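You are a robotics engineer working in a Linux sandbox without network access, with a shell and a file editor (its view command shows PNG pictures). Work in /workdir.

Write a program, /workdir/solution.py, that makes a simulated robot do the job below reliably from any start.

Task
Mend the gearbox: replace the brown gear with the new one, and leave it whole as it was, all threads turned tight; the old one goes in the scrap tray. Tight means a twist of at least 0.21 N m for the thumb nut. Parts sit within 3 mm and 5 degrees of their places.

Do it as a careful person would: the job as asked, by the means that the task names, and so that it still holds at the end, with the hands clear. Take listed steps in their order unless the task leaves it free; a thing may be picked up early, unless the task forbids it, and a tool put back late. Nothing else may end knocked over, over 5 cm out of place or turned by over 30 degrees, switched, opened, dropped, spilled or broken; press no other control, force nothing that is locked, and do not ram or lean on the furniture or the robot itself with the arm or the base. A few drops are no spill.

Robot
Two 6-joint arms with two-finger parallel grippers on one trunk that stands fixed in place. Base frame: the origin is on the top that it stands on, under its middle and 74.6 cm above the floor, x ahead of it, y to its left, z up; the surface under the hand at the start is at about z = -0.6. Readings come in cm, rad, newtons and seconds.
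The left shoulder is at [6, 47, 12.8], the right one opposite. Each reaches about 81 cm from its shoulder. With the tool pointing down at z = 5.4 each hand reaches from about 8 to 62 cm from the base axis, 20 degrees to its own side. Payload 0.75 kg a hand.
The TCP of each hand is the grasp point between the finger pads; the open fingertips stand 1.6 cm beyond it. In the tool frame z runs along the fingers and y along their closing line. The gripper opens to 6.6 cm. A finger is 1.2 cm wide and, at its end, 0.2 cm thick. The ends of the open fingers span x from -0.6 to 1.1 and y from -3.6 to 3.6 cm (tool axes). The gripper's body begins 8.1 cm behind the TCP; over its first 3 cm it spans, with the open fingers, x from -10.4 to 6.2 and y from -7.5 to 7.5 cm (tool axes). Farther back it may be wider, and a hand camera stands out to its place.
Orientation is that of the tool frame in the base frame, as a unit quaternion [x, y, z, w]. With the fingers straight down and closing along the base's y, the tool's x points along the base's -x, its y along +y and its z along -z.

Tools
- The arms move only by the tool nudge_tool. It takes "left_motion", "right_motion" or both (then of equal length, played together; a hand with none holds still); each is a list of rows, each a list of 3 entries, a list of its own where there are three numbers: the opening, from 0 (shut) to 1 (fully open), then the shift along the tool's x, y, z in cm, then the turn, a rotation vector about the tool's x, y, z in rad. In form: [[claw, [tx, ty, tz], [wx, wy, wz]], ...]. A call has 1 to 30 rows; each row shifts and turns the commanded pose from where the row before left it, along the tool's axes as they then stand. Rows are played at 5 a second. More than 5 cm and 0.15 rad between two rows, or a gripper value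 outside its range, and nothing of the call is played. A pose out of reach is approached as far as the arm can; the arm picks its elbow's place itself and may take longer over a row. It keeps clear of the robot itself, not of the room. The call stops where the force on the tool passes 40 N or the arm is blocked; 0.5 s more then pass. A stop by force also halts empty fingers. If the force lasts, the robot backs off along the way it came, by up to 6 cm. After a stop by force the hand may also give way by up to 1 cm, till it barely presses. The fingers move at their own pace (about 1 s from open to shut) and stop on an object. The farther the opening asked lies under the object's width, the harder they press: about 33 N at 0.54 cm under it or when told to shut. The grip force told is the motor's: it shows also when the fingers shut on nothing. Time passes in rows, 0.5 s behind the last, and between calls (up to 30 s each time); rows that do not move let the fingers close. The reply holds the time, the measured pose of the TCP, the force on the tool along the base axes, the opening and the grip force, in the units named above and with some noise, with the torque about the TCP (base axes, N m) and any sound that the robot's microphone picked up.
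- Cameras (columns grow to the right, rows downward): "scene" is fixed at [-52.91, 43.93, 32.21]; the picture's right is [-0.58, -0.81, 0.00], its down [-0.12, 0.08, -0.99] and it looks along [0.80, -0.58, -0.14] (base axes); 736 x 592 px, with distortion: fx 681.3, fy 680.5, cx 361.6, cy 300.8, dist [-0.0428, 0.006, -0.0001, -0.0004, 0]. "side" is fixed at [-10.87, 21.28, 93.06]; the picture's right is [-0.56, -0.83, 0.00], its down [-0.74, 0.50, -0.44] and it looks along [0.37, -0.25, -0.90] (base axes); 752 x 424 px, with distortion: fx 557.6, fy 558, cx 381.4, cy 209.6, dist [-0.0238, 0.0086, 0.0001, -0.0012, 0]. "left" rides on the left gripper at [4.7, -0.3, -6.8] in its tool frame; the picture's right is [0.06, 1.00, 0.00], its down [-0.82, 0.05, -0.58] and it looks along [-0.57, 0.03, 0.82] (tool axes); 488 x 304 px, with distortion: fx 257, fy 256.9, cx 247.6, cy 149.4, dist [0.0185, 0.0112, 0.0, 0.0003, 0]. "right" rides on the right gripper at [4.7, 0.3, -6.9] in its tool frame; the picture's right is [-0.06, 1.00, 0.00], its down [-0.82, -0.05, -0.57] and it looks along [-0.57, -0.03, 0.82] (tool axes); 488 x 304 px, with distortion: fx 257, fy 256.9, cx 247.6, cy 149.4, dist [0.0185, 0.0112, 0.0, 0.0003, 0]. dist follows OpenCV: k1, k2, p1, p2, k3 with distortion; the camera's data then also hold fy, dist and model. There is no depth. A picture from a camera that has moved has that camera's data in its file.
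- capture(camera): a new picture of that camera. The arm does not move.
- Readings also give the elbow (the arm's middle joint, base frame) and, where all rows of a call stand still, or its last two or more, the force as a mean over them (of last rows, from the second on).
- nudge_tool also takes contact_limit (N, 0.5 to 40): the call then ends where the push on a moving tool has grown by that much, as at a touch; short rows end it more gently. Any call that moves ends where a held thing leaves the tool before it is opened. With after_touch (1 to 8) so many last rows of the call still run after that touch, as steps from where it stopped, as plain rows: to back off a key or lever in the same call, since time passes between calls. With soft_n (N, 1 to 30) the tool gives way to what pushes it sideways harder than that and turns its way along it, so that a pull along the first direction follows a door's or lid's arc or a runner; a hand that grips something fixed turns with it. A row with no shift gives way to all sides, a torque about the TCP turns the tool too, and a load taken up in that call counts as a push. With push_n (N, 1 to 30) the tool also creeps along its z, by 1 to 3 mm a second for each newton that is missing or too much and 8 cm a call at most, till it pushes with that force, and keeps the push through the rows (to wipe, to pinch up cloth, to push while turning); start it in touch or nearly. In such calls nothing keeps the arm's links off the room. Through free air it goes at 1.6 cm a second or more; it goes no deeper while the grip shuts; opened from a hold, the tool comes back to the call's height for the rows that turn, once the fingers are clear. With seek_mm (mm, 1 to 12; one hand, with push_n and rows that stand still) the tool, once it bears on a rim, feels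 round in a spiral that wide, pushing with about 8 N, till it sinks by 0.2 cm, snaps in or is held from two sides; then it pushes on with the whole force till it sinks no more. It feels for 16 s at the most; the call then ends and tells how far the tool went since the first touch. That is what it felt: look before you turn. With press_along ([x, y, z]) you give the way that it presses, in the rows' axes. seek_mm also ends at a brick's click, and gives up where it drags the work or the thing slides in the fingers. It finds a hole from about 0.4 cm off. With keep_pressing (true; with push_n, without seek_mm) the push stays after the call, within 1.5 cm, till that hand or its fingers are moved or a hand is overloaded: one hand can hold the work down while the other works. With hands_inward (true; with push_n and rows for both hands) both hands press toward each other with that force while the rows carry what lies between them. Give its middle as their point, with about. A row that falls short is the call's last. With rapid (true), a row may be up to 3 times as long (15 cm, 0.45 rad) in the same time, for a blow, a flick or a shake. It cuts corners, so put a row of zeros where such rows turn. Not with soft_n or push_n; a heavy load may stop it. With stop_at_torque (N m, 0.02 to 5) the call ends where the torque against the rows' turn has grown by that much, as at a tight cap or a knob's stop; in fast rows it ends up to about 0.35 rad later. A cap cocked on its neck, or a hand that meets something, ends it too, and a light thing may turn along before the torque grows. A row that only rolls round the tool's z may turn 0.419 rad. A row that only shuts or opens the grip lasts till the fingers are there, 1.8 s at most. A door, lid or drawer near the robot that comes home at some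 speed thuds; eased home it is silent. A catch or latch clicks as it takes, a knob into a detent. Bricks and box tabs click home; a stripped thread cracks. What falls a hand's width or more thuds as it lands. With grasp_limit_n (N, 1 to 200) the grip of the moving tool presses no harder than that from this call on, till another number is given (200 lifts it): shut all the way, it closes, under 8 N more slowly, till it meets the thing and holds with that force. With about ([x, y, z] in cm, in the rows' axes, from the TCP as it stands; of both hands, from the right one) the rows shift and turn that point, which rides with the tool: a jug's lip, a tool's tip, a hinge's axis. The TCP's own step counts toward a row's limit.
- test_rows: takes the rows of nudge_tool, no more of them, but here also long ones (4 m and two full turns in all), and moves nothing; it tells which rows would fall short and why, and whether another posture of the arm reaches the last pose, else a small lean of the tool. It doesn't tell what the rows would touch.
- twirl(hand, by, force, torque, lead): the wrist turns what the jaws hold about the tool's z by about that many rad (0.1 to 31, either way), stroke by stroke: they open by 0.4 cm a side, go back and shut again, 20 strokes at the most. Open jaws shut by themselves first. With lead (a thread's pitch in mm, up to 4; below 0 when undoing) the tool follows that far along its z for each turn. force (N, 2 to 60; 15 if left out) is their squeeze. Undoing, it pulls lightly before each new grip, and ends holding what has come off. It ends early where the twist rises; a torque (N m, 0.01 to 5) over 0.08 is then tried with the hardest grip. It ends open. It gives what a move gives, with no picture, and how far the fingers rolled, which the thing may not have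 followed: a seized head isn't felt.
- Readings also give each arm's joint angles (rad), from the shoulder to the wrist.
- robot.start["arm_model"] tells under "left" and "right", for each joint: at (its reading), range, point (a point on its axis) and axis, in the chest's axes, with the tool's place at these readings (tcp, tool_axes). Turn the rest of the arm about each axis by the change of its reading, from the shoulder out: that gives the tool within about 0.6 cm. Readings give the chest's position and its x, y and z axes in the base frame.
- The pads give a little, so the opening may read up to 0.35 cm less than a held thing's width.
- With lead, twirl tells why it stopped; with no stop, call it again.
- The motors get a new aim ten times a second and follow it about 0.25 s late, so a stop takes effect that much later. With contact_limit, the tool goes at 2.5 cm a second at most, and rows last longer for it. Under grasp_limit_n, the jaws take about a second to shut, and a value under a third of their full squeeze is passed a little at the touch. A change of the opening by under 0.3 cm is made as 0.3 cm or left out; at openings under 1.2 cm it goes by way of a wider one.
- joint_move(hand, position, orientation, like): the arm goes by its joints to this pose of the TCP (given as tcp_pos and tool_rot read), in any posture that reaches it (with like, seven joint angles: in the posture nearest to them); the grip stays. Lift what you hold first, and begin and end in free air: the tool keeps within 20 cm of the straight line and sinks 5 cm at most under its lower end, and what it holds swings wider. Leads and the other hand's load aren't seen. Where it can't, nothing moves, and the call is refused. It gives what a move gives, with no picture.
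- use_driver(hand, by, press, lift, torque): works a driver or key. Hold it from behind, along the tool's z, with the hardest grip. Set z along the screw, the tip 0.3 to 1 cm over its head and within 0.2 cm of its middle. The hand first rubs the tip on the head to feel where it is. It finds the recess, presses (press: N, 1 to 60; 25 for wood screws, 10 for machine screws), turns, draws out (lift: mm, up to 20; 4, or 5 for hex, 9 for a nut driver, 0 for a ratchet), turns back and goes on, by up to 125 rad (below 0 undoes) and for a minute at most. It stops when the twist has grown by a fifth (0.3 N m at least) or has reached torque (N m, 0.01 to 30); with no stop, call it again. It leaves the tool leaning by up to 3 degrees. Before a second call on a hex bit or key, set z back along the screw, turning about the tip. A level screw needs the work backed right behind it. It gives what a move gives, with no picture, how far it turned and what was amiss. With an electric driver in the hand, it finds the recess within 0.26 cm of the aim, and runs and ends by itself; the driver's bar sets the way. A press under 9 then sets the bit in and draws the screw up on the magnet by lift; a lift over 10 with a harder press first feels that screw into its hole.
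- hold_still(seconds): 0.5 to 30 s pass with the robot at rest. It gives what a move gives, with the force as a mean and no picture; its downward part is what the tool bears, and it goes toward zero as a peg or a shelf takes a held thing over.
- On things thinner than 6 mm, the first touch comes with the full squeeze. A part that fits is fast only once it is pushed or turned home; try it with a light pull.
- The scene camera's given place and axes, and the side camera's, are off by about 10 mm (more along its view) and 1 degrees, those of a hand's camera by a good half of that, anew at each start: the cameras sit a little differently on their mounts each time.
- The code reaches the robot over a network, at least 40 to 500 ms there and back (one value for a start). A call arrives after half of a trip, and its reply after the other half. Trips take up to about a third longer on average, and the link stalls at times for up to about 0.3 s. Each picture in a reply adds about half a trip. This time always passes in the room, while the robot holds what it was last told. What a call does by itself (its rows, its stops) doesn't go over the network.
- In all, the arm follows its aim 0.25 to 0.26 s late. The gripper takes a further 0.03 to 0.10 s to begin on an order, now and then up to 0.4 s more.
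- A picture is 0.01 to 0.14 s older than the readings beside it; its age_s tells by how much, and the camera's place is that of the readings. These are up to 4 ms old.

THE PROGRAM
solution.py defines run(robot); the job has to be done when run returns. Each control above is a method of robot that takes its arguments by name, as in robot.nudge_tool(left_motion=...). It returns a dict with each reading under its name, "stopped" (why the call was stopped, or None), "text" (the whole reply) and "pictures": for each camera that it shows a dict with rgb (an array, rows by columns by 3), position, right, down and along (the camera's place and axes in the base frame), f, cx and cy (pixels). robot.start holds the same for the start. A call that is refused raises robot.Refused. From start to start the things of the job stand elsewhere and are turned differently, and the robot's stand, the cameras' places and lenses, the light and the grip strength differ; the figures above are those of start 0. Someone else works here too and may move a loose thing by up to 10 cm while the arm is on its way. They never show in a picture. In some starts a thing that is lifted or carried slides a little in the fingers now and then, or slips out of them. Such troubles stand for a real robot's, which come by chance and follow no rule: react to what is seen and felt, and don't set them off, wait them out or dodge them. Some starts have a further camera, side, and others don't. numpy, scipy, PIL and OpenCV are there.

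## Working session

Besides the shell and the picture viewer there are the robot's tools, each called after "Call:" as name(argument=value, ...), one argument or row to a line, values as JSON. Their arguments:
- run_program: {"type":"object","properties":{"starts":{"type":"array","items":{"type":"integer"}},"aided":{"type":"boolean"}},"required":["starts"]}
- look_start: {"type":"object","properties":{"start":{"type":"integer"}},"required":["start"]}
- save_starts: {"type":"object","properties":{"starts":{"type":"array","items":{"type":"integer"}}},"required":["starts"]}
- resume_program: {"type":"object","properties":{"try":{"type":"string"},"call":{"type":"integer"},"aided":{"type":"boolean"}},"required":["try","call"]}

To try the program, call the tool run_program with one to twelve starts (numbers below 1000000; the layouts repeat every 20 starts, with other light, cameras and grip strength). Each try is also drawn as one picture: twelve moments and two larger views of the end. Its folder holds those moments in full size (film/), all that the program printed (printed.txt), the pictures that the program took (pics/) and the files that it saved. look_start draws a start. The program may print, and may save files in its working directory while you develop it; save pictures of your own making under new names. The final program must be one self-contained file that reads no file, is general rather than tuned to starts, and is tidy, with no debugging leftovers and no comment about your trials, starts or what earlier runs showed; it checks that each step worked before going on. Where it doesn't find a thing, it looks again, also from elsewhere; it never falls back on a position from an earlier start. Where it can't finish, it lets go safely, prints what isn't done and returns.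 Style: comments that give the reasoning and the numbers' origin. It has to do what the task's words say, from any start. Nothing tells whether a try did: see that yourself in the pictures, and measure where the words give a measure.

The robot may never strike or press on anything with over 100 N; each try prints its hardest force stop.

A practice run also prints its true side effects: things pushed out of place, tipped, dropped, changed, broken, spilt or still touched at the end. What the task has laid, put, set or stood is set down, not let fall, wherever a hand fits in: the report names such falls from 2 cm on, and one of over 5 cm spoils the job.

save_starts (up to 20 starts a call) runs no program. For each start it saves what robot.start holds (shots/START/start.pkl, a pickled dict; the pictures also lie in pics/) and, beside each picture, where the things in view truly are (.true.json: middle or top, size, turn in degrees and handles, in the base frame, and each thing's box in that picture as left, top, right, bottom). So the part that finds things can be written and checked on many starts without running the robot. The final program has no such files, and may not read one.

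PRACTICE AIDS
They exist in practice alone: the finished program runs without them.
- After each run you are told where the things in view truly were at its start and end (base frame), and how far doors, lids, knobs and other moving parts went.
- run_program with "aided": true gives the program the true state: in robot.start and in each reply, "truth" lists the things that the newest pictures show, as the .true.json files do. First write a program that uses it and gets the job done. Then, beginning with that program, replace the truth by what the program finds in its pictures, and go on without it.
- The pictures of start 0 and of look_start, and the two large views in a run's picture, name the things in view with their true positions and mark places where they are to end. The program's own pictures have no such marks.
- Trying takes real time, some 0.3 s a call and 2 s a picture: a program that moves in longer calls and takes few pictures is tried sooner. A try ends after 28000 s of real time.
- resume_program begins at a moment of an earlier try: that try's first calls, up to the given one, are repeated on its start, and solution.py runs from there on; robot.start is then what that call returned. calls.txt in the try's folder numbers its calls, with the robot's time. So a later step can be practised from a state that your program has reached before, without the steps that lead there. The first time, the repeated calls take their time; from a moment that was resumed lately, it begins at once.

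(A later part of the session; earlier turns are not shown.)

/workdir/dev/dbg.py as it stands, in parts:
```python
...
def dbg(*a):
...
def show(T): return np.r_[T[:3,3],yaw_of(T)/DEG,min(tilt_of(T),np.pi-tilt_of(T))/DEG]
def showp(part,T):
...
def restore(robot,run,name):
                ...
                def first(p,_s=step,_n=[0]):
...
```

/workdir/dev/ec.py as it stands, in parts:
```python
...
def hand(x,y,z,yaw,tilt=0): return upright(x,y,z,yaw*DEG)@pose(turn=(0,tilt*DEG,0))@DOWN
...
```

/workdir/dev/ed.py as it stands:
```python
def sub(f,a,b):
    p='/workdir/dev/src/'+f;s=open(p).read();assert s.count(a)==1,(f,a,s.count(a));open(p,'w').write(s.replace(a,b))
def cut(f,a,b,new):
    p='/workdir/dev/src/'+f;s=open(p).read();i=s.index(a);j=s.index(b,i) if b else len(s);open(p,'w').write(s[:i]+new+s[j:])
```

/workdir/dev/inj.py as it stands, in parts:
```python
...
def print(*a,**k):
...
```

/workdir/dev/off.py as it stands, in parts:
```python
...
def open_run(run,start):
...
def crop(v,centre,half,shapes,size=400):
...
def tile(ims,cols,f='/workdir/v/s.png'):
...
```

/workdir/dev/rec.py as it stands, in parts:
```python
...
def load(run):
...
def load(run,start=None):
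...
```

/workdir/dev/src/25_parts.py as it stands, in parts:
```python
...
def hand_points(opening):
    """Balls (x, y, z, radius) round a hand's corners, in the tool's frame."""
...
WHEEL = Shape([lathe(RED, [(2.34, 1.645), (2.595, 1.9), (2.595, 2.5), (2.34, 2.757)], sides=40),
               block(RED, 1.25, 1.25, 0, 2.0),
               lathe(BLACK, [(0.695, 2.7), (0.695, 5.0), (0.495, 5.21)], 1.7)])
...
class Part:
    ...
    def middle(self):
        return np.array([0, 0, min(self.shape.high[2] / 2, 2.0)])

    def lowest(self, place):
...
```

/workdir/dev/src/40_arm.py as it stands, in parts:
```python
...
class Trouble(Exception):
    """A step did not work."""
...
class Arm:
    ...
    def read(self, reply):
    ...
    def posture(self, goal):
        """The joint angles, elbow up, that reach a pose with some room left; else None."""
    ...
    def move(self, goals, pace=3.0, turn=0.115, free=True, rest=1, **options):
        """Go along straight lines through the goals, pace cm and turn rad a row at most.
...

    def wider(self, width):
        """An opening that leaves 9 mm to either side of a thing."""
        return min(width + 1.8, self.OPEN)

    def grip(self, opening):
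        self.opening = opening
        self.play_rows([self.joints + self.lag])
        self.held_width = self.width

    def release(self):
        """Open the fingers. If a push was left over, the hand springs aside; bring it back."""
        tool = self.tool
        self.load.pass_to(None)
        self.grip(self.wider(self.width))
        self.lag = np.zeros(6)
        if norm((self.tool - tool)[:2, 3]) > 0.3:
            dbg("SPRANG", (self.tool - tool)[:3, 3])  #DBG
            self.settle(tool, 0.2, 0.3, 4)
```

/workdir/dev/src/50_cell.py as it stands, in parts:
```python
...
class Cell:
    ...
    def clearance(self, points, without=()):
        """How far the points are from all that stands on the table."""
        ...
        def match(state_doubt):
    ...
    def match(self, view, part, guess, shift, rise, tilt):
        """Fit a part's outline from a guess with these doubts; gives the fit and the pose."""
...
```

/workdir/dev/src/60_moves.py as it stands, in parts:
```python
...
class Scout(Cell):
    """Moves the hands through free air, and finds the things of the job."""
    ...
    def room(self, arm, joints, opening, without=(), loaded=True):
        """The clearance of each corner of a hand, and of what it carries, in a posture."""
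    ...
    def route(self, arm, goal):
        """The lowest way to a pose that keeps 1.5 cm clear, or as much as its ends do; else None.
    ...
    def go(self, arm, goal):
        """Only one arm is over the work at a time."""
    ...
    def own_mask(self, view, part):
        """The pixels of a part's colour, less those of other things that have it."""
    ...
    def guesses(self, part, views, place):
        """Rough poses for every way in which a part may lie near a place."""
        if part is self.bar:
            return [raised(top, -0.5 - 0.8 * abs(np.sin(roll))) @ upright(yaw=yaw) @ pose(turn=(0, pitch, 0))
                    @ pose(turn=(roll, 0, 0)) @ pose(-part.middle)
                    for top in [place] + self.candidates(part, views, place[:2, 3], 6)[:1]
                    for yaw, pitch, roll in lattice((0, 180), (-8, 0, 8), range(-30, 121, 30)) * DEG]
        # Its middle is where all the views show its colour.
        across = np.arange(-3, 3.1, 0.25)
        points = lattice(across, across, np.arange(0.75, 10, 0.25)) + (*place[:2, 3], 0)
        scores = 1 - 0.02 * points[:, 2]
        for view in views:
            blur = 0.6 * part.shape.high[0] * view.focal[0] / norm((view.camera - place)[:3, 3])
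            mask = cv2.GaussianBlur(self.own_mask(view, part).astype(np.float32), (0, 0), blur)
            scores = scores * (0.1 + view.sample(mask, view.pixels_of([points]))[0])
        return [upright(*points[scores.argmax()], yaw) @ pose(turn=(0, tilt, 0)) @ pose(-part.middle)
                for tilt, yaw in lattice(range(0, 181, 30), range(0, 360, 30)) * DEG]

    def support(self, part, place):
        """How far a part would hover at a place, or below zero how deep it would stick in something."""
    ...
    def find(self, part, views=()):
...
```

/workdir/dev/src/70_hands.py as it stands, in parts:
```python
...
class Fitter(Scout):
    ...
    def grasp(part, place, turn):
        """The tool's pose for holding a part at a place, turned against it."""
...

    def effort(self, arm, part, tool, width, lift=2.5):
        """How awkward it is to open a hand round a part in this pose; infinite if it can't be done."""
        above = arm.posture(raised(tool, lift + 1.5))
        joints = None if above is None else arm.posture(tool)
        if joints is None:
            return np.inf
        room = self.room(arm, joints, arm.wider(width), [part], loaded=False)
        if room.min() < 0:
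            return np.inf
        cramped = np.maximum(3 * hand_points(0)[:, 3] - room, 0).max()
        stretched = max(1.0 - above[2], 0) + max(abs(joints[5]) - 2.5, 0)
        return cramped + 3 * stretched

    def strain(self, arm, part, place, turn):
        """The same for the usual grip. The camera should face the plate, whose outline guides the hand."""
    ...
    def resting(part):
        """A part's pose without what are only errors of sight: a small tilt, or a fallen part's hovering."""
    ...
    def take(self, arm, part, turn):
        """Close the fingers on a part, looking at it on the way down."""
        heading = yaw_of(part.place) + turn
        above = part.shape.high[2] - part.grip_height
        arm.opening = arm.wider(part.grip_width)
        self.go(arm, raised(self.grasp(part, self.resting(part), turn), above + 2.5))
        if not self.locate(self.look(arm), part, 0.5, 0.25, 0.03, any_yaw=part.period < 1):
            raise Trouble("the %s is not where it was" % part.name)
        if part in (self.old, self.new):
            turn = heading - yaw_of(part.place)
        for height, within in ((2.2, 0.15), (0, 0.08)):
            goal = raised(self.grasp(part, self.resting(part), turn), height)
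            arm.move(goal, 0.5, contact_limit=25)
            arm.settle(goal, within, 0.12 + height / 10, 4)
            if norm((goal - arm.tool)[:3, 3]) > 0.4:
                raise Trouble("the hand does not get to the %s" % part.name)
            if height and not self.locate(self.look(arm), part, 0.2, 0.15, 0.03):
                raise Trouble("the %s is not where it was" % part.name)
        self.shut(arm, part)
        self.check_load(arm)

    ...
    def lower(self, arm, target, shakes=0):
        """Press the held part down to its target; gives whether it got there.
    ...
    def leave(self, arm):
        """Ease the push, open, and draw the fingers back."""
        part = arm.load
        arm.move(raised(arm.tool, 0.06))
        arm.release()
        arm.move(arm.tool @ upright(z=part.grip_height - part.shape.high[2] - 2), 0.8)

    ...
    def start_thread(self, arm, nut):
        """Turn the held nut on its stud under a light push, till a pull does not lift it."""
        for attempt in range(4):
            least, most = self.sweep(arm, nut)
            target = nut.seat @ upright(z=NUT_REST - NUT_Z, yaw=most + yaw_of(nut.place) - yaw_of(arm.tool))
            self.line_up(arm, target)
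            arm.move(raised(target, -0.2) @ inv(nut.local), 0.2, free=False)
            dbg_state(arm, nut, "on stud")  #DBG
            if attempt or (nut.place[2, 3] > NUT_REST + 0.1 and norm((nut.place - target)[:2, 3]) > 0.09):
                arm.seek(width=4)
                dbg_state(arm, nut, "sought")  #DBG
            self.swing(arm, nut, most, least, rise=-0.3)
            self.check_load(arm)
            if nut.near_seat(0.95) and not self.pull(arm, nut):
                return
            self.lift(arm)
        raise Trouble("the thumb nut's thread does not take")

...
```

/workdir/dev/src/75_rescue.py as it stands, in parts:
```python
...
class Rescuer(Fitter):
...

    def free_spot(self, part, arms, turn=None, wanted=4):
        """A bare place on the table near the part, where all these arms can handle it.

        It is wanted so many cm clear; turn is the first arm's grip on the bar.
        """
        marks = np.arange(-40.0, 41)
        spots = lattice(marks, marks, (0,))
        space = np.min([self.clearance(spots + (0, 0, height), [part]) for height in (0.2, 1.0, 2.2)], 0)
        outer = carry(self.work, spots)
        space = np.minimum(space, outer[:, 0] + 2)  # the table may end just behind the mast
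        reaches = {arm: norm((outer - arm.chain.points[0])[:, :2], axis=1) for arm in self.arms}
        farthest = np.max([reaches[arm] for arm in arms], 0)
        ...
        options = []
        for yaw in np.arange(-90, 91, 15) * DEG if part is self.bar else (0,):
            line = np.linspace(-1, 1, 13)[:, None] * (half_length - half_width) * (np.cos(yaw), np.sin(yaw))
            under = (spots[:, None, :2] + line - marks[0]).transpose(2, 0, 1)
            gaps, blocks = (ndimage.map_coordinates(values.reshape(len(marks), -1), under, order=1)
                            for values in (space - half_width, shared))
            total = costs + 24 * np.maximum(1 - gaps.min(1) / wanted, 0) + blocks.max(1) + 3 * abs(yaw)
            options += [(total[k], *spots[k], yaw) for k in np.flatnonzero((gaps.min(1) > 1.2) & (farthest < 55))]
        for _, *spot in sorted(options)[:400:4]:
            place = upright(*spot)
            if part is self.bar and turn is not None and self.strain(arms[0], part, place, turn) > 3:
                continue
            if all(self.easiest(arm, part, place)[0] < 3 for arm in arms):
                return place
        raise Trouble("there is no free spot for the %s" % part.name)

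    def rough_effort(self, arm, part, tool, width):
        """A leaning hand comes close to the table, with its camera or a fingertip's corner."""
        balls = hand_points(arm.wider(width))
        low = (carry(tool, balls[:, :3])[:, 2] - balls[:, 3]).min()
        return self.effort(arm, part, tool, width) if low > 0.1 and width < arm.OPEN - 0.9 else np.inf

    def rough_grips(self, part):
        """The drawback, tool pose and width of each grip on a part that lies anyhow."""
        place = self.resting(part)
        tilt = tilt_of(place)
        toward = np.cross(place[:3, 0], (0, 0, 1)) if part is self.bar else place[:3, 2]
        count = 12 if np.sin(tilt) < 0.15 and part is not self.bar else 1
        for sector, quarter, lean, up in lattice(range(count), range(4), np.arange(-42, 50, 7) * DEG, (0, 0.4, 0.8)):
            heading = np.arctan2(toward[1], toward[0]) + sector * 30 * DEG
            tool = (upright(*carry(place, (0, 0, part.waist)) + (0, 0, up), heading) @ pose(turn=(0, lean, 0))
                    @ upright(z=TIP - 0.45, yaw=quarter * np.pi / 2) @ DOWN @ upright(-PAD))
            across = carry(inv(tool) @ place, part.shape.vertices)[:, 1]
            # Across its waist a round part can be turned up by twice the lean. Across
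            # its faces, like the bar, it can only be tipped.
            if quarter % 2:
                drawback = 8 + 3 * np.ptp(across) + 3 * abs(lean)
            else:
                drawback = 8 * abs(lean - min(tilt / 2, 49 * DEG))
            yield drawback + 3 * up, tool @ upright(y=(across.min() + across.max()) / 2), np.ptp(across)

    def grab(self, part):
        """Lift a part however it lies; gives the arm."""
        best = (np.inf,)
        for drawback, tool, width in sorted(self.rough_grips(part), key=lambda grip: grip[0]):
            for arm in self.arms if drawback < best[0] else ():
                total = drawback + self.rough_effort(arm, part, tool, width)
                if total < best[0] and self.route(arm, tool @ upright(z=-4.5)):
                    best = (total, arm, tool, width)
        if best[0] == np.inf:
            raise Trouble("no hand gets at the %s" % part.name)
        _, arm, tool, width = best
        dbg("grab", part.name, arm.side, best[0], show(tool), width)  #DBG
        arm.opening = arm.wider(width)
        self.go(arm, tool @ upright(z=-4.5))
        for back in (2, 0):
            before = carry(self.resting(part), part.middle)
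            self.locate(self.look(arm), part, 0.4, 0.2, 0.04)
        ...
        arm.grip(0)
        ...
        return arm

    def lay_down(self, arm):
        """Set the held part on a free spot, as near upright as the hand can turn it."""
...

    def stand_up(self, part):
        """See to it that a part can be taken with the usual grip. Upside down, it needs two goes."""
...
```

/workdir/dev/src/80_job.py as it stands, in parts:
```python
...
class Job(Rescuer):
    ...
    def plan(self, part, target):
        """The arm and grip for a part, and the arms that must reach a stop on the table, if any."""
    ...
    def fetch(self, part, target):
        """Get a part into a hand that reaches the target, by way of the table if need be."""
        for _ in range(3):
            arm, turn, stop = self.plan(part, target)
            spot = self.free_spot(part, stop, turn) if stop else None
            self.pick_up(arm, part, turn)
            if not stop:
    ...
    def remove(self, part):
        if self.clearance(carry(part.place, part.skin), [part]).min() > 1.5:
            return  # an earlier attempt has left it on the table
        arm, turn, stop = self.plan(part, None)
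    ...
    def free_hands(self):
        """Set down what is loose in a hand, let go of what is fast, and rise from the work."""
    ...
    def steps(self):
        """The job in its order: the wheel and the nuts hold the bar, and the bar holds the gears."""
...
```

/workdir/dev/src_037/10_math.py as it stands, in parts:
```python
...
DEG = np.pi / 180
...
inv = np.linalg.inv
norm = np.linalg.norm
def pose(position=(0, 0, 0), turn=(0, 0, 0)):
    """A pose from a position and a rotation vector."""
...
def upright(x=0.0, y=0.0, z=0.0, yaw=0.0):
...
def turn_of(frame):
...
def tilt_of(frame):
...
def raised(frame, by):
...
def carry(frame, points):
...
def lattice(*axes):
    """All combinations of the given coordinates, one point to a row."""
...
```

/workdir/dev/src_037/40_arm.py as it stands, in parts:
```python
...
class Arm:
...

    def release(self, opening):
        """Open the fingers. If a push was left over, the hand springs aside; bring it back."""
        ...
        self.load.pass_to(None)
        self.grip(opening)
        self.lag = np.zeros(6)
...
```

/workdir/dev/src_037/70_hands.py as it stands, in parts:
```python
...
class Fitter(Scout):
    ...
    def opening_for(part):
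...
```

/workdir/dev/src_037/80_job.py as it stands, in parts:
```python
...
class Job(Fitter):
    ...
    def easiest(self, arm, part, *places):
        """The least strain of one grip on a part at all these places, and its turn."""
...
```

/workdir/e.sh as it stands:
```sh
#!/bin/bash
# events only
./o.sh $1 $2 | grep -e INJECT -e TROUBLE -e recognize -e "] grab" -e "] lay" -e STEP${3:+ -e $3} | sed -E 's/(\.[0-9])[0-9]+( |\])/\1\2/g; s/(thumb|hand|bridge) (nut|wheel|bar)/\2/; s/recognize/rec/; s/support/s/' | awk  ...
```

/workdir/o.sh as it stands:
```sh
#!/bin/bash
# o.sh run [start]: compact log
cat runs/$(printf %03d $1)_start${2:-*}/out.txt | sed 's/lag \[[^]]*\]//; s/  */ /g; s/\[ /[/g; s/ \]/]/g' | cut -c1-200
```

```bash
cd /workdir; for s in 21 22 23 25; do echo == $s; ./e.sh 41 $s | tail -n +2| head -34; done
```

```text
== 21
[338] STEP scrap brown gear
[353] INJECT brown gear [24.2 -7.7 14.6 45.7 12.4]
[353] TROUBLE the brown gear slipped out of the fingers [11.6 -17.4 -0.0 120.5 0.]
[366] rec brown gear 96/0.91/1.0 98/0.92/1.0 68/0.73/1.0 s -0.1 [11.7 -17.4 -0.0 -112.8 0.6] true [11.6 -17.4 -0.0 120.5 0.]
[397] STEP refit new gear
[412] INJECT new gear [-1.4 0.3 6.3 -90.1 0.1]
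[412] TROUBLE the new gear slipped out of the fingers [-0.5 6.9 -0.0 99.5 180.]
[425] rec new gear 91/0.90/1.0 87/0.84/1.0 88/0.71/1.0 s -0.0 [-0.5 6.9 2.3 63.9 179.6] true [-0.5 6.9 -0.0 99.5 180.]
[425] grab new gear left 2.2 [-0.9 7.3 2.9 -48.6 49.] 5.437
[435] lay new gear 19.2 [-25. 16. 2.7 -174.6 88.0] tool [-23.2 15.9 3.1 0.3 42.2]
[453] rec new gear 72/0.99/1.0 65/0.79/1.0 70/0.82/1.0 s 0.1 [-25.3 15.8 2.7 178.5 89.2] true [-25.2 15.8 -1.0 89.5 90.]
[453] grab new gear left 0.3 [-25.4 15.8 3.7 -1.5 42.] 5.398
[463] lay new gear 2.6 [-24.8 15.9 0.2 150.0 6.1] tool [-24.3 15.4 1.5 -39.1 42.0]
[480] rec new gear 82/0.85/1.0 59/0.65/1.0 67/0.68/1.0 s -0.0 [-25.1 16.2 0.0 23.4 0.2] true [-24.9 16.2 -0.0 -12.4 0.]
[519] STEP refit bar
[537] INJECT bar [-13.3 6.9 7.9 19.5 0.5]
[537] TROUBLE the bar slipped out of the fingers [-19.1 7.8 -0.0 23.5 90.]
[549] rec bar 14/0.08/0.0 86/0.29/0.0 44/0.27/0.0 s -1.4 [-1.3 4.3 2.7 4.3 34.3] true [-19.1 7.8 -0.0 23.5 90.]
[557] rec bar 220/0.96/1.0 222/1.00/1.0 256/1.00/1.0 s -0.4 [-19.6 7.5 0.9 -159.5 87.4] true [-19.1 7.8 -0.0 23.5 90.]
[557] grab bar left 11.3 [-19.3 7.6 2.3 24.0 0.] 1.111
[566] lay bar 12.8 [-22. 10. 1.1 30.2 59.5] tool [-22.4 10.3 2.2 -149.8 28.0]
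[585] rec bar 231/1.00/1.0 268/1.00/1.0 304/0.99/0.6 s 0.2 [-22.9 10.8 0.2 -150.1 0.5] true [-22.8 10.7 -0.0 -150.4 0.]
[593] TROUBLE the bar is not where it was [-14.6 13.5 -0.0 -150.4 0.]
[604] rec bar 226/1.00/1.0 272/1.00/0.8 288/0.99/0.8 s 0.1 [-14.8 13.6 0.2 -150.2 1.0] true [-14.6 13.5 -0.0 -150.4 0.]
[948] STEP refit wheel
[961] INJECT wheel [-0.6 10.2 9.1 92.8 0.3]
[961] TROUBLE the wheel slipped out of the fingers [-4.4 14.1 -1.1 -40.4 56.]
[974] rec wheel 11/0.17/1.0 14/0.22/1.0 17/0.26/1.0 s 0.3 [-4.5 13.9 3.7 51.8 121.2] true [-4.4 14.1 -1.1 -40.4 56.]
[981] rec wheel 21/0.33/1.0 20/0.30/1.0 23/0.58/1.0 s 0.0 [-4.6 14.1 3.3 -154.4 111.4] true [-4.4 14.1 -1.1 -40.4 56.]
[1007] rec wheel 73/0.92/1.0 85/0.95/1.0 102/0.96/1.0 s -0.0 [-4.5 14.1 0.9 -39.2 54.8] true [-4.4 14.1 -1.1 -40.4 56.]
[1007] grab wheel left 0.5 [-4.4 14.0 3.3 -39.2 28.] 5.19
[1018] lay wheel 0.1 [-12.0 14.0 0.0 -0.0 0.9] tool [-11.2 13.9 2.9 -0.8 28.2]
[1035] rec wheel 80/0.97/1.0 74/0.89/1.0 90/0.96/1.0 s 0.0 [-12.1 14. 0.0 -0.5 0.3] true [-12.0 13.9 -0.0 -1.4 0.]
== 22
[44] STEP remove wheel
[54] INJECT wheel [-5.3 -5.6 8.0 27.7 0.2]
[54] TROUBLE the wheel slipped out of the fingers [11.1 -18.8 -1.3 -51.0 63.]
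[67] rec wheel 5/0.05/1.0 6/0.06/1.0 0/0.00/1.0 s 3.1 [-3.9 -6.6 10.4 92.6 90.0] true [10.4 -19.2 -1.0 -29.0 56.]
[92] rec wheel 81/0.96/1.0 79/0.91/1.0 91/0.93/1.0 s -0.3 [10.3 -19.4 0.7 -28.9 54.8] true [10.4 -19.2 -1.0 -29.0 56.]
[92] grab wheel left 0.5 [10.7 -19.6 3.0 -28.6 28.] 5.19
[103] lay wheel 0.6 [2.1 -17.9 0.0 0.0 3.2] tool [1.4 -18.0 3.5 0.1 28.5]
[120] rec wheel 88/1.00/1.0 78/0.89/1.0 92/0.95/1.0 s -0.1 [1.8 -18.1 -0.0 0.7 0.4] true [1.9 -18.0 0.0 -0.0 0.]
[329] STEP remove bar
[340] INJECT bar [-0.7 10. 2.5 0.1 0.4]
[340] TROUBLE the bar slipped out of the fingers [-1.2 10.0 0.0 -7.0 90.]
[351] rec bar 303/1.00/1.0 63/0.21/1.0 288/1.00/1.0 s 0.2 [-0.8 10.2 1.5 -11.2 86.5] true [-1.2 10.0 0.0 -7.0 90.]
[351] grab bar left 11.4 [-0.4 10.2 2.4 -7.2 0.] 1.153
[365] lay bar 17.9 [-1. 10. 1.2 -179.8 79.2] tool [-1.2 9.7 2.6 179.7 7.2]
[383] rec bar 276/1.00/1.0 226/1.00/1.0 285/1.00/1.0 s 0.3 [-0.8 10.6 1.6 6.8 87.2] true [-1.1 10.4 0.0 -179.0 90.]
[383] grab bar left 11.5 [-0.5 10.6 2.4 -0.2 0.] 1.119
[391] TROUBLE the bar slipped out of the fingers [-1.2 10.3 0.0 179.9 90.]
[402] rec bar 282/0.96/1.0 42/0.18/1.0 270/0.93/1.0 s -0.0 [-1.1 10.6 1.7 -41.2 87.1] true [-1.2 10.3 0.0 179.9 90.]
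[402] grab bar left 11.4 [-0.7 10.5 2.8 -0.8 0.] 1.125
[412] lay bar 18.1 [-2. 10. 2.7 -62.9 86.5] tool [-1.5 10.0 3.7 0.2 7.8]
[429] rec bar 272/0.95/1.0 51/0.22/1.0 273/0.94/1.0 s -0.1 [-1.7 10.0 1.7 -35.5 86.7] true [-1.7 9.8 0.0 -179.0 90.]
[429] grab bar left 11.4 [-1.4 10.0 2.8 0.1 0.] 1.144
[438] lay bar 18.1 [-2. 10. 1.3 1.6 79.5] tool [-1.6 10.2 2.5 0.0 6.9]
[455] rec bar 275/0.95/1.0 43/0.19/1.0 269/0.93/1.0 s -0.2 [-1.8 10.1 1.7 -42.7 93.1] true [-2.0 9.8 0.0 179.9 90.]
[455] grab bar left 11.4 [-2.1 10.1 2.9 179.9 0.] 1.137
[468] lay bar 19.3 [-2. 10. 1.3 -177. 86.3] tool [-2.3 9.9 2.6 179.9 7.2]
[486] rec bar 297/1.00/1.0 227/1.00/1.0 300/1.00/1.0 s 0.2 [-1.9 10.3 1.6 -3.2 93.2] true [-2.3 10.2 0.0 179.9 90.]
[486] grab bar left 11.5 [-1.6 10.3 2.4 -0.2 0.] 1.14
[496] TROUBLE the bar slipped out of the fingers [-2.5 9.9 0.0 179.9 90.]
[507] rec bar 289/1.00/1.0 303/1.00/1.0 303/1.00/1.0 s 0.2 [-2.1 10.0 1.6 8.0 93.4] true [-2.5 9.9 0.0 179.9 90.]
[507] grab bar left 11.4 [-2.5 10.0 2.4 179.6 0.] 1.149
[516] lay bar 19.4 [-2. 10. 1.4 11.1 86.6] tool [-1.5 10.0 2.5 -0.2 6.7]
[535] rec bar 291/1.00/1.0 228/1.00/1.0 296/1.00/1.0 s 0.3 [-1.3 10.1 1.6 11.4 87.1] true [-1.6 9.8 0.0 -0.0 90.]
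[535] grab bar left 11.3 [-1. 10.0 2.4 -0.8 0.] 1.124
== 23
[64] STEP remove nut
[157] INJECT nut [-20.4 -0.0 4.4 154.2 0.5]
[157] TROUBLE the nut slipped out of the fingers [-13.8 5.4 -0.2 -43.3 18.]
[169] rec nut 43/0.89/1.0 20/0.67/1.0 42/0.77/0.9 s 0.1 [-13.8 5.5 0.3 96.0 17.7] true [-13.8 5.4 -0.2 -43.3 18.]
[169] grab nut left 0.2 [-14.1 6.0 2.3 117.7 7.] 2.966
[179] lay nut 0.4 [-16.0 11.9 0.0 29.9 1.9] tool [-15.8 12.0 2.1 38.6 7.2]
[198] rec nut 51/1.00/1.0 22/1.00/1.0 50/0.88/1.0 s 0.1 [-16. 12.1 0.1 -88.9 0.7] true [-15.9 12.0 0.0 -118.3 0.]
[198] STEP remove nut
[298] INJECT nut [15.6 4.2 6.0 -138.5 0.6]
[298] TROUBLE the nut slipped out of the fingers [25.8 11.3 0.0 -160.3 1.]
[309] rec nut 55/1.00/1.0 51/0.93/1.0 53/0.86/1.0 s -0.1 [25.7 11.4 -0.1 80.8 0.8] true [25.8 11.3 0.0 -159.3 0.]
[686] STEP refit wheel
[699] INJECT wheel [-6.2 11.7 2.4 -60.7 0.4]
[699] TROUBLE the wheel slipped out of the fingers [-6.4 11.6 0.0 -60.3 0.]
[712] rec wheel 86/0.97/1.0 76/0.86/1.0 93/0.97/1.0 s 0.0 [-6.4 11.6 0.0 -59.9 0.0] true [-6.4 11.6 0.0 -60.3 0.]
== 25
[44] STEP remove wheel
[56] INJECT wheel [-5.4 -9.2 9. 45.7 0.5]
[56] TROUBLE the wheel slipped out of the fingers [-11.5 -20.0 0.0 -66.2 0.]
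[69] rec wheel 102/0.98/1.0 80/0.90/1.0 82/0.92/1.0 s 0.0 [-11.4 -20.2 0.0 -66.0 0.7] true [-11.5 -20.0 0.0 -66.2 0.]
[69] STEP remove nut
[169] INJECT nut [-15.1 -0.1 6.6 -151.8 0.7]
[169] TROUBLE the nut slipped out of the fingers [-18.3 -12.7 0.0 139.7 0.]
[182] rec nut 2/0.07/0.1 8/0.15/0.5 6/0.14/0.0 s -0.3 [-13.8 2.6 -0.1 -75.1 7.1] true [-18.3 -12.7 0.0 139.7 0.]
[208] rec nut 53/1.00/1.0 17/0.76/1.0 48/0.93/1.0 s 0.1 [-18.2 -12.8 0.0 20.3 0.6] true [-18.3 -12.7 0.0 139.7 0.]
[313] STEP remove bar
[325] INJECT bar [-13.6 -7.9 2.1 -0.2 0.6]
[325] TROUBLE the bar slipped out of the fingers [-13.6 -8.5 0.0 -0.2 0.]
[338] rec bar 281/1.00/1.0 292/1.00/1.0 271/0.99/0.9 s -0.0 [-13.7 -8.5 0.0 -0.1 1.1] true [-13.6 -8.5 0.0 -0.2 0.]
[338] STEP scrap brown gear
[378] INJECT brown gear [24.5 -11.2 14.2 86.4 12.7]
[378] TROUBLE the brown gear slipped out of the fingers [17.8 -9.5 -0.2 76.7 35.]
[392] rec brown gear 78/0.92/1.0 35/0.98/1.0 71/0.82/1.0 s -0.1 [17.8 -9.5 1.4 152.7 35.0] true [17.8 -9.5 -0.2 76.7 35.]
[392] grab brown gear right 0.4 [17.4 -9.3 3.0 160.1 21.] 5.393
[402] lay brown gear 0.0 [32.9 5. 0.0 30. 0.4] tool [33.0 5.0 1.9 39.2 14.4]
[420] rec brown gear 93/0.94/1.0 91/0.90/1.0 86/0.86/1.0 s -0.1 [33.0 5.1 -0.1 83.9 0.5] true [33.0 4.9 0.0 -42.2 0.]
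[450] STEP refit new gear
[455] TROUBLE no hand reaches the new gear or its place [4.9 -14.9 0.0 -83.2 0.]
[465] rec new gear 76/0.90/1.0 70/0.72/1.0 73/0.72/1.0 s 0.0 [4.9 -14.9 0.0 150.2 0.2] true [4.9 -14.9 0.0 -83.2 0.]
[465] grab new gear left 2.4 [4.9 -14.4 1.7 90. 14.] 5.419
[476] lay new gear 0.0 [-4.0 -16. 0.0 -180. 0.4] tool [-4.2 -15.5 1.6 119.0 14.1]
[494] rec new gear 92/0.88/1.0 83/0.80/1.0 69/0.72/1.0 s -0.0 [-3.9 -16.0 0.0 53.9 0.5] true [-3.9 -15.8 0.0 -54.2 0.]
```

```bash
cd /workdir/dev; cat >> off.py <<'E'
class Stop(Exception):pass
def at_recognize(run,start,cp,what,skip=0):
    """replay find() from a trouble checkpoint up to the (skip+1)th recognize"""
    rb=open_run(run,start);c=restore(rb,run,cp);got=[];_rec=Scout.recognize
    def rec(self,part,views,guesses):
        got.append((part,views,guesses))
        if len(got)>skip: raise Stop
        return False
    Scout.recognize=rec
    try: c.free_hands();c.find(what(c))
    except Stop: pass
    Scout.recognize=_rec
    return (c,*got[-1])
E
cat > t1.py <<'E'
exec(open('/workdir/dev/off.py').read())
c,part,views,guesses=at_recognize(41,21,'t961',lambda c:c.wheel)
print(carry(guesses[0],part.middle))
T=upright(-4.5,14.1,0,-39*DEG)@pose(turn=(0,55*DEG,0))@pose((0,0,-2.6));T=raised(T,-part.lowest(T));print(carry(T,part.middle))
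for v in views:
    f,p=c.match(v,part,T,.3,.15,.04);print(f.hits,f.share,show(p))
tile([crop(v,T[:3,3],9,[(WHEEL,T)],300) for v in views]+[cv2.resize(np.dstack([c.own_mask(v,part)]*3).astype(np.uint8)*255,(300,187)) for v in views],3)
E
OMP_NUM_THREADS=1 python3 t1.py
```

```text
[-3.55 13.58  2.25]
[-4.88 14.41  2.18]
9.383385912754653 0.15134493407668795 [ -6.25  15.73   1.12 -38.92  54.88]
7.665497953750885 0.09955192147728421 [ -5.96  15.27   0.99 -39.17  55.21]
9.254683429326253 0.11017480273007443 [ -6.15  15.25   1.04 -38.85  54.96]
```

View /workdir/v/s.png

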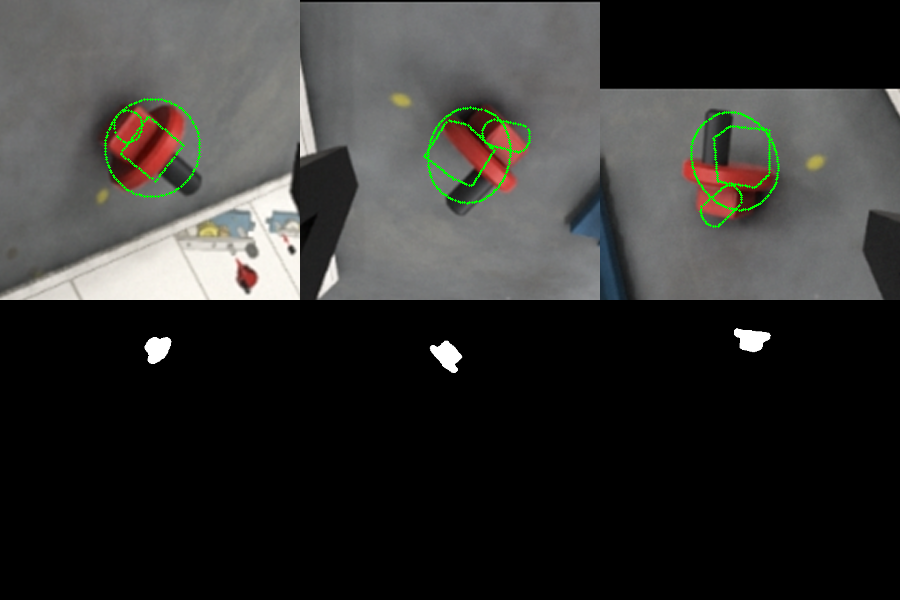

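```bash
cd /workdir/dev; cat > t1.py <<'E'
exec(open('/workdir/dev/off.py').read())
for skip in 0,1:
  c,part,views,guesses=at_recognize(41,21,'t961',lambda c:c.wheel,skip)
  ax=(upright(yaw=-39*DEG)@pose(turn=(0,-55*DEG,0)))[:3,2]
  for g in sorted(guesses,key=lambda g:-g[:3,2]@ax)[:2]:
    for sp in (0,np.pi):
      p=g@upright(yaw=sp);o=[]
      for v in views:
        f,p=c.match(v,part,p,.5,.25,.15);o.append('%.0f/%.2f a%.0f s%.1f'%(f.hits,f.share,np.arccos(p[:3,2]@ax)/DEG,c.support(part,p)))
      print(skip,sp>0,o,showp(part,p))
E
OMP_NUM_THREADS=1 python3 t1.py
```

```text
0 False ['50/0.82 a2 s-0.2', '55/0.70 a3 s-0.2', '32/0.37 a7 s1.2'] [ -3.7   14.07   2.6  157.62  60.55]
0 True ['63/0.90 a2 s-0.1', '76/0.91 a3 s-0.1', '71/0.87 a2 s-0.4'] [ -4.84  14.07   0.77 -38.83  56.71]
0 False ['45/0.71 a3 s0.1', '55/0.68 a2 s-0.1', '28/0.31 a10 s1.8'] [ -3.25  14.21   3.35 157.51  64.41]
0 True ['63/0.90 a2 s-0.1', '76/0.91 a3 s-0.1', '71/0.87 a2 s-0.4'] [ -4.84  14.07   0.77 -38.85  56.68]
1 False ['38/0.47 a2 s0.7', '20/0.25 a8 s1.0', '21/0.44 a14 s2.9'] [ -1.88  14.71   4.02 144.93  43.13]
1 True ['79/0.94 a2 s-0.1', '80/0.92 a3 s-0.2', '55/0.92 a2 s-0.4'] [ -4.95  14.15   0.67 -41.25  54.43]
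1 False ['40/0.44 a3 s2.1', '29/0.33 a6 s2.1', '6/0.13 a6 s2.2'] [ -4.32  12.29   3.7  121.06  61.36]
1 True ['76/0.92 a3 s-0.1', '75/0.91 a1 s-0.2', '55/0.92 a2 s-0.4'] [ -4.96  14.14   0.66 -41.25  54.54]
```

```bash
cd /workdir/dev; python3 - <<'E'
from ed import *
sub('25_parts.py',"min(self.shape.high[2] / 2, 2.0)","min(self.shape.high[2] / 2, 1.7)")
sub('60_moves.py','''        return [upright(*points[scores.argmax()], yaw) @ pose(turn=(0, tilt, 0)) @ pose(-part.middle)
                for tilt, yaw in lattice(range(0, 181, 30), range(0, 360, 30)) * DEG]''',
'''        spins = range(0, 360, 90 if part is self.wheel else 360)  # its crank may be on any side
        return [upright(*points[scores.argmax()], yaw) @ pose(turn=(0, tilt, 0)) @ upright(*-part.middle, spin)
                for tilt, yaw, spin in lattice(range(0, 181, 30), range(0, 360, 30), spins) * DEG]''')
f='75_rescue.py'
sub(f,'''    def free_spot(self, part, arms, turn=None, wanted=4):
        """A bare place on the table near the part, where all these arms can handle it.

        It is wanted so many cm clear;''','''    def free_spots(self, part, arms, turn=None, wanted=4):
        """Bare places on the table where all these arms can handle the part, the best first.

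        They are wanted so many cm clear;''')
cut(f,"        for _, *spot in sorted(options)[:400:4]:","    def rough_effort",'''        given = []
        for _, *spot in sorted(options)[:1600:4]:
            place = upright(*spot)
            if any(norm((place - other)[:2] * (8, 0, 0, 1)) < 5 for other in given):
                continue
            if part is self.bar and turn is not None and self.strain(arms[0], part, place, turn) > 3:
                continue
            if all(self.easiest(arm, part, place)[0] < 3 for arm in arms):
                given.append(place)
                yield place
        if not given:
            raise Trouble("there is no free spot for the %s" % part.name)

''')
cut(f,"    def lay_down","    def stand_up",'''    def turned_up(self, arm, spot):
        """Poses on a spot that the held part gets by a turn about a level axis of the hand."""
        part, places = arm.load, []
        for axis in np.eye(3)[:2][abs(arm.tool[2, :2]) < 0.1 + abs(arm.tool[2, :2]).min()]:
            for angle, yaw in lattice(range(-91, 92, 7), range(0, 360, 180 if part is self.bar else 30)) * DEG:
                turned = pose(turn=turn_of(arm.tool @ pose(turn=axis * angle) @ part.local))
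                place = spot @ upright(yaw=yaw - np.arctan2(turned[1, 0], turned[0, 0])) @ turned @ pose(-part.middle)
                places.append(raised(place, -part.lowest(place)))
        return sorted(places, key=tilt_of)

    def lay_down(self, arm):
        """Set the held part on a free spot, as near upright as the hand can turn it."""
        part, least, best = arm.load, np.inf, None
        for rank, spot in zip(range(10), self.free_spots(part, [arm], wanted=8)):
            for place in self.turned_up(arm, spot):
                total, tool = 0.4 * rank + 12 * tilt_of(place), place @ inv(part.local)
                if total > least:
                    break
                total += self.rough_effort(arm, part, tool, arm.width)
                if tilt_of(place) > 65 * DEG:  # it will not fall upright, and the next grip leans the other way
                    total += min(self.rough_effort(arm, part, spot @ upright(yaw=np.pi) @ inv(spot) @ tool, arm.width), 5)
                if total < least and self.route(arm, raised(tool, 2.5)):
                    least, best = total, place
        if best is None:
            raise Trouble("there is no way to set the %s down" % part.name)
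        dbg("lay", part.name, least, showp(part, best), "tool", show(best @ inv(part.local)))  #DBG
        self.go(arm, raised(best, 2.5) @ inv(part.local))
        arm.move(raised(best, 0.8) @ inv(part.local), 0.4)
        self.lower(arm, best)
        self.leave(arm)

''')
f='80_job.py'
sub(f,"spot = self.free_spot(part, stop, turn) if stop else None","spot = next(self.free_spots(part, stop, turn)) if stop else None")
sub(f,"spot = self.free_spot(part, stop, turn)\n","spot = next(self.free_spots(part, stop, turn))\n")
sub(f,'''        for _ in range(3):
            try:
                self.free_hands()
''','''        for attempt in range(4):
            try:
                for arm in self.arms:
                    if arm.load and attempt > 1:  # no spot will do, so straight down till it rests
                        self.lower(arm, raised(arm.load.place, -arm.load.lowest(arm.load.place)))
                        self.leave(arm)
                self.free_hands()
''')
E
cd ..; ./o.sh 41 22 | awk -F'[][]' '$2>=383 && $2<=391' | cut -c1-220; ./e.sh 41 22 | tail -n 12; ./o.sh 41 22 | grep -i "force" | cut -c1-200
```

```text
[383] SURPRISE 116.551 0.67
[383] learn [3] hits 143 share 0.86 [-0.05 0.37 0.73] [0.26 0.63 -0.2]
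[383] rectangle bridge bar (np.float32(0.54), array([-1.16, 10.82, 2.6 , -0. , 0.])) [-1.11 10.4 0.05 -179.05 90.]
[383] recognize bridge bar 276/1.00/1.0 226/1.00/1.0 285/1.00/1.0 support 0.3 [-0.83 10.61 1.61 6.85 87.27] true [-1.11 10.4 0.05 -179.05 90.]
[383] grab bridge bar left 11.589 [-0.5 10.61 2.42 -0.21 0.] 1.119
[386] learn [3] hits 36 share 0.63 [-0.01 0.01 -0.01] [0. -0.08 -0.05]
[386] locate bridge bar hits 777 share 1.00 1.0 [-1.28 10.35 1.31 10.27 87.27] true [-1.11 10.4 0.05 -179.05 90.]
[387] settle 0 [0.06 -0.08 -0.08] [0.21 0.03 -0.1]
[388] learn [3] hits 37 share 0.67 [0. -0.01 0.] [-0.04 -0.01 0.02]
[388] locate bridge bar hits 788 share 1.00 1.0 [-1.25 10.38 1.31 4.12 87.27] true [-1.11 10.4 0.05 -179.05 90.]
[389] settle 0 [0.06 -0.03 0.08] [-0.28 -0.3 0.46]
[390] STATE grabbed left tool [-0.96 10.4 2.31 -0.67 0.41] w 0.94 32.8 F [1.1 -0.2 2.8] T [0.03 0.07 0.07] part [-1.25 10.88 1.31 4.12 87.27] true [-1.11 10.4 0.05 179.95 90.]
[391] REPLY nudge_tool 1052.2 {'stopped': 'stopped in row 10 (left hand): the held thing left the tool; the commanded pose is now the measured one', 'stopped in row 10 (left hand)': 'the held thing le
[391] TROUBLE the bridge bar slipped out of the fingers [-1.22 10.31 0.05 179.95 90.]
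[391] CHECKPOINT t391
[535] grab bar left 11.3 [-1. 10.0 2.4 -0.8 0.] 1.124
[547] lay bar 18.1 [-2. 10. 2.8 65.3 86.7] tool [-1.8 10.0 4.1 -0.3 6.5]
[565] rec bar 286/1.00/1.0 226/1.00/1.0 291/1.00/1.0 s 0.3 [-1.3 10.2 1.7 12.1 92.8] true [-1.7 10.0 0.0 -0.0 90.]
[565] grab bar left 11.3 [-1.0 10.2 2.5 -0.4 0.] 1.124
[574] lay bar 19.4 [-2. 10. 4.2 102.1 92.8] tool [-2.5 9.9 5.1 179.8 14.6]
[577] TROUBLE the bar slipped out of the fingers [-2.1 9.8 2.5 179.9 90.]
[588] rec bar 293/1.00/1.0 283/1.00/1.0 298/1.00/1.0 s 0.4 [-1.3 7.4 0.4 176.1 1.7] true [-2.1 9.8 2.5 179.9 90.]
[596] TROUBLE the left arm met something [-2.1 9.8 2.5 179.9 90.]
[609] rec bar 296/1.00/1.0 285/1.00/1.0 298/1.00/1.0 s 0.4 [-1.1 7.4 0.5 175.7 1.8] true [-2.1 9.8 2.5 179.9 90.]
[618] TROUBLE the left arm met something [-2.1 9.8 2.5 179.9 90.]
[631] rec bar 292/1.00/1.0 281/1.00/1.0 297/1.00/1.0 s 0.4 [-1.3 7.4 0.4 176.1 1.9] true [-2.1 9.8 2.5 179.9 90.]
[641] TROUBLE the left arm met something [-2.1 9.8 2.5 179.9 90.]
[596] REPLY nudge_tool 1597.6 {'stopped': 'stopped in row 2 (left hand): the force on the tool passed its limit at 43 N (the readings are from after the stop); the commanded pose is now the measured o
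[618] REPLY nudge_tool 1659.3 {'stopped': 'stopped in row 2 (left hand): the force on the tool passed its limit at 41 N (the readings are from after the stop); the commanded pose is now the measured o
[641] REPLY nudge_tool 1723.1 {'stopped': 'stopped in row 2 (left hand): the force on the tool passed its limit at 46 N (the readings are from after the stop); the commanded pose is now the measured o
```

```bash
cd /workdir; ./o.sh 41 22 | awk -F'[][]' '$2>=588 && $2<=600' | cut -c1-220; ls runs/041_start22/v059*; python3 dev/sheet.py 3 0.55 0 runs/041_start22/v058[68].jpg runs/041_start22/v059*.jpg runs/041_start22/v0574.jpg
```

```text
[588] SURPRISE 116.134 0.605
[588] learn [3] hits 141 share 0.85 [0.38 -0. 0.97] [-0.27 -0.44 0.1]
[588] rectangle bridge bar (np.float32(0.75), array([-2.05, 7.07, 1. , 175. , 0.])) [-2.16 9.89 2.55 179.95 90.]
[588] recognize bridge bar 293/1.00/1.0 283/1.00/1.0 298/1.00/1.0 support 0.4 [-1.3 7.41 0.48 176.1 1.7] true [-2.16 9.89 2.55 179.95 90.]
[588] plan bridge bar left 0.385 180.0 True
[591] learn [3] hits 162 share 0.74 [-0.11 0.02 -0.02] [0.14 -0.45 -0.19]
[591] locate bridge bar hits 724 share 1.00 1.0 [-2.04 7.17 0.13 175.84 1.71] true [-2.16 9.89 2.55 179.95 90.]
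[592] settle 0 [0.07 0.12 -0.04] [-0.07 0.19 0.12]
[593] learn [3] hits 178 share 0.76 [-0.07 0. -0.02] [-0.02 -0.2 0.04]
[593] locate bridge bar hits 719 share 1.00 1.0 [-2.03 7.19 0.08 175.98 1.7] true [-2.16 9.89 2.55 179.95 90.]
[596] REPLY nudge_tool 1597.6 {'stopped': 'stopped in row 2 (left hand): the force on the tool passed its limit at 43 N (the readings are from after the stop); the commanded pose is now the measured o
[596] TROUBLE the left arm met something [-2.16 9.89 2.55 179.95 90.]
[596] CHECKPOINT t596
[597] REPLY nudge_tool 1599.2 {'stops so far': '1, the hardest at 43 N'}
[598] REPLY nudge_tool 1602.9 {'stops so far': '1, the hardest at 43 N'}
[599] REPLY nudge_tool 1607.3 {'stops so far': '1, the hardest at 43 N'}
[600] learn [3] hits 110 share 0.83 [-0. 0.02 -0.02] [0.04 0.02 -0.09]
runs/041_start22/v0591.jpg
runs/041_start22/v0593.jpg
```

View /workdir/v/s.png

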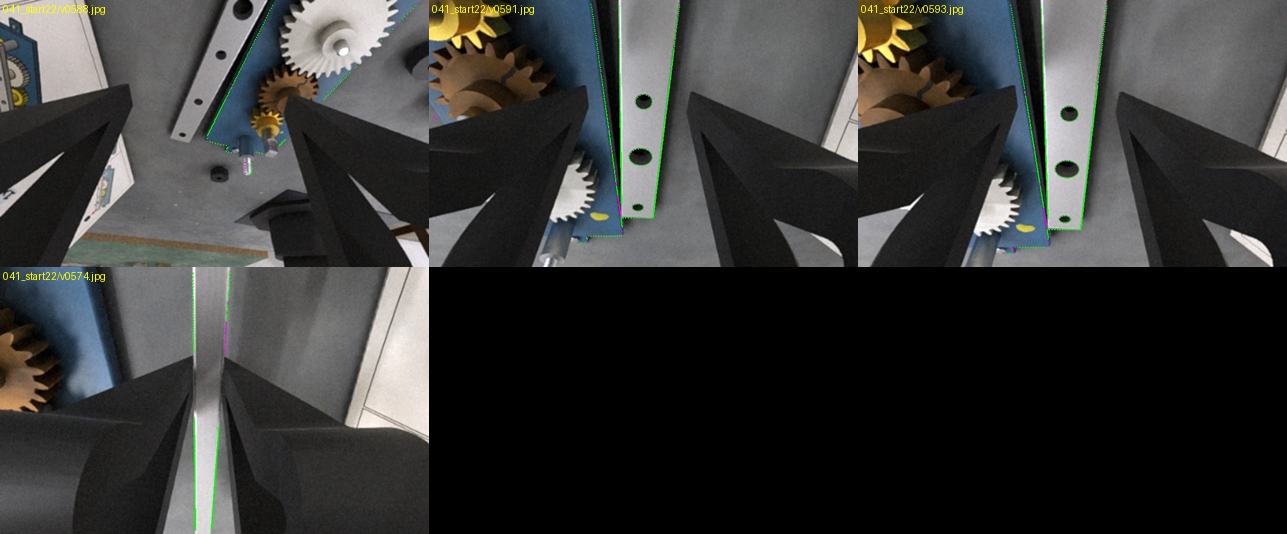

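```bash
cd /workdir/dev; python3 - <<'E'
from ed import *
f='70_hands.py'
sub(f,'''    def effort(self''','''    def opening_for(self, arm, part, joints, width):
        """An opening that leaves 9 mm to either side of a part, or 4.5 mm where that is too cramped."""
        wide, narrow = (min(width + more, arm.OPEN) for more in (1.8, 0.9))
        return wide if self.room(arm, joints, wide, [part], loaded=False).min() > 0.3 else narrow

    def effort(self''')
sub(f,"room = self.room(arm, joints, arm.wider(width), [part], loaded=False)","room = self.room(arm, joints, self.opening_for(arm, part, joints, width), [part], loaded=False)")
sub(f,"        cramped = np.maximum(3 * hand_points(0)[:, 3] - room, 0).max()\n","        cramped = np.maximum(3 * hand_points(0)[:, 3] - room, 0).max() + min(width + 1.8, arm.OPEN) - opening\n")
sub(f,"        room = self.room(arm, joints, self.opening_for(arm, part, joints, width), [part], loaded=False)","        opening = self.opening_for(arm, part, joints, width)\n        room = self.room(arm, joints, opening, [part], loaded=False)")
sub(f,'''        arm.opening = arm.wider(part.grip_width)
        self.go(arm, raised(self.grasp(part, self.resting(part), turn), above + 2.5))
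''','''        goal = self.grasp(part, self.resting(part), turn)
        arm.opening = self.opening_for(arm, part, arm.posture(goal), part.grip_width)
        self.go(arm, raised(goal, above + 2.5))
''')
sub(f,'''        arm.move(raised(arm.tool, 0.06))
        arm.release()
''','''        arm.move(raised(arm.tool, 0.06))
        arm.release(self.opening_for(arm, part, arm.joints, arm.width))
''')
sub(f,'''        arm.release()
        self.swing''','''        arm.release(arm.width + 1.8)
        self.swing''')
f='40_arm.py'
cut(f,"    def wider(","    def grip(","")
sub(f,"def release(self):","def release(self, opening):")
sub(f,"self.grip(self.wider(self.width))","self.grip(opening)")
f='75_rescue.py'
sub(f,"balls = hand_points(arm.wider(width))","balls = hand_points(min(width + 1.8, arm.OPEN))")
sub(f,"arm.opening = arm.wider(width)","arm.opening = self.opening_for(arm, part, arm.posture(tool), width)")
sub(f,'''        for sector, quarter, lean, up in lattice(range(count), range(4), np.arange(-42, 50, 7) * DEG, (0, 0.4, 0.8)):
''','''        ups = (-0.5, 0, 0.4) if part is self.bar else (0, 0.4, 0.8)  # the heavy bar swings in a shallow grip
        for sector, quarter, lean, up in lattice(range(count), range(4), np.arange(-42, 50, 7) * DEG, ups):
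''')
sub('80_job.py',"        if self.clearance(carry(part.place, part.skin), [part]).min() > 1.5:\n","        if part.place[2, 3] < 0.7:\n")
E
grep -n "1\.8" src/*.py
```

```text
src/20_shape.py:10:    (0.95, 0.62, 0.33), (1.8, 1.8, 1.7), (1.6, 1.6, 1.6), (0.42, 0.42, 0.42),
src/25_parts.py:33:    solids = [(UNSURE, [signs * (1.85, 0.75, 0) + (0.05, 1.35, -3.1), signs * (2.95, 1.2, 0) + (0.35, 1.9, -5.3)])]
src/70_hands.py:25:        wide, narrow = (min(width + more, arm.OPEN) for more in (1.8, 0.9))
src/70_hands.py:38:        cramped = np.maximum(3 * hand_points(0)[:, 3] - room, 0).max() + min(width + 1.8, arm.OPEN) - opening
src/70_hands.py:218:        arm.release(arm.width + 1.8)
src/75_rescue.py:47:        balls = hand_points(min(width + 1.8, arm.OPEN))
```

```bash
cd /workdir/dev; python3 - <<'E'
from ed import *
f='70_hands.py'
cut(f,"    def opening_for(","    def effort(",'''    def opening_for(self, arm, part, joints, width):
        """The usual opening round a part, or one with half the gap where that is too cramped."""
        cramped = joints is not None and self.room(arm, joints, arm.wider(width), [part], loaded=False).min() < 0.3
        return arm.wider(width, 0.45) if cramped else arm.wider(width)

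''')
sub(f,"min(width + 1.8, arm.OPEN) - opening","arm.wider(width) - opening")
sub(f,"arm.release(arm.width + 1.8)","arm.release(arm.wider(arm.width))")
sub('75_rescue.py',"min(width + 1.8, arm.OPEN)","arm.wider(width)")
sub('40_arm.py',"    def grip(",'''    def wider(self, width, by=0.9):
        """An opening that leaves a gap to either side of a thing."""
        return min(width + 2 * by, self.OPEN)

    def grip(''')
E
cat > t1.py <<'E'
exec(open('/workdir/dev/off.py').read())
for s in (21,23,25):
  rb=open_run(41,s)
  for k in range(10):
    c=restore(rb,41,f's{k}');part=c.steps()[k][2]
    arm,turn,_=c.plan(part,None);j=arm.posture(c.grasp(part,c.resting(part),turn))
    print(s,k,part.name[-4:],'%.2f'%c.room(arm,j,arm.wider(part.grip_width),[part],False).min(),end='; ')
  print()
E
OMP_NUM_THREADS=1 python3 t1.py
```

```text
21 0 heel 0.42; 21 1  nut 0.57; 21 2  nut 0.57; 21 3  bar 0.31; 21 4 gear 0.58; 21 5 gear 1.51; 21 6  bar 0.72; 21 7  nut 0.76; 21 8  nut 0.71; 21 9 heel 1.80; 
23 0 heel 2.02; 23 1  nut 0.57; 23 2  nut 0.57; 23 3  bar 1.25; 23 4 gear 1.40; 23 5 gear 1.71; 23 6  bar 0.54; 23 7  nut 0.58; 23 8  nut 0.81; 23 9 heel 1.74; 
25 0 heel 2.02; 25 1  nut 0.57; 25 2  nut 0.57; 25 3  bar 1.25; 25 4 gear 1.40; Traceback (most recent call last):
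  File "/workdir/dev/t1.py", line 6, in <module>
    arm,turn,_=c.plan(part,None);j=arm.posture(c.grasp(part,c.resting(part),turn))
               ~~~~~~^^^^^^^^^^^
  File "src", line 1875, in plan
Trouble: no hand reaches the new gear or its place
```

```bash
cd /workdir/dev; python3 build.py dev; cat > ../t.sh <<'E'
#!/bin/bash
# troubles of all starts of a run
for d in runs/$(printf %03d $1)_start*; do s=${d##*start}; echo "== $s: $(grep -c SURPRISE $d/out.txt) surprises"; ./e.sh $1 $s | grep -v -e "^\[[0-9][0-9]\] rec new" | head -${2:-8}; done
E
chmod +x ../t.sh
```

```text
(no output)
```

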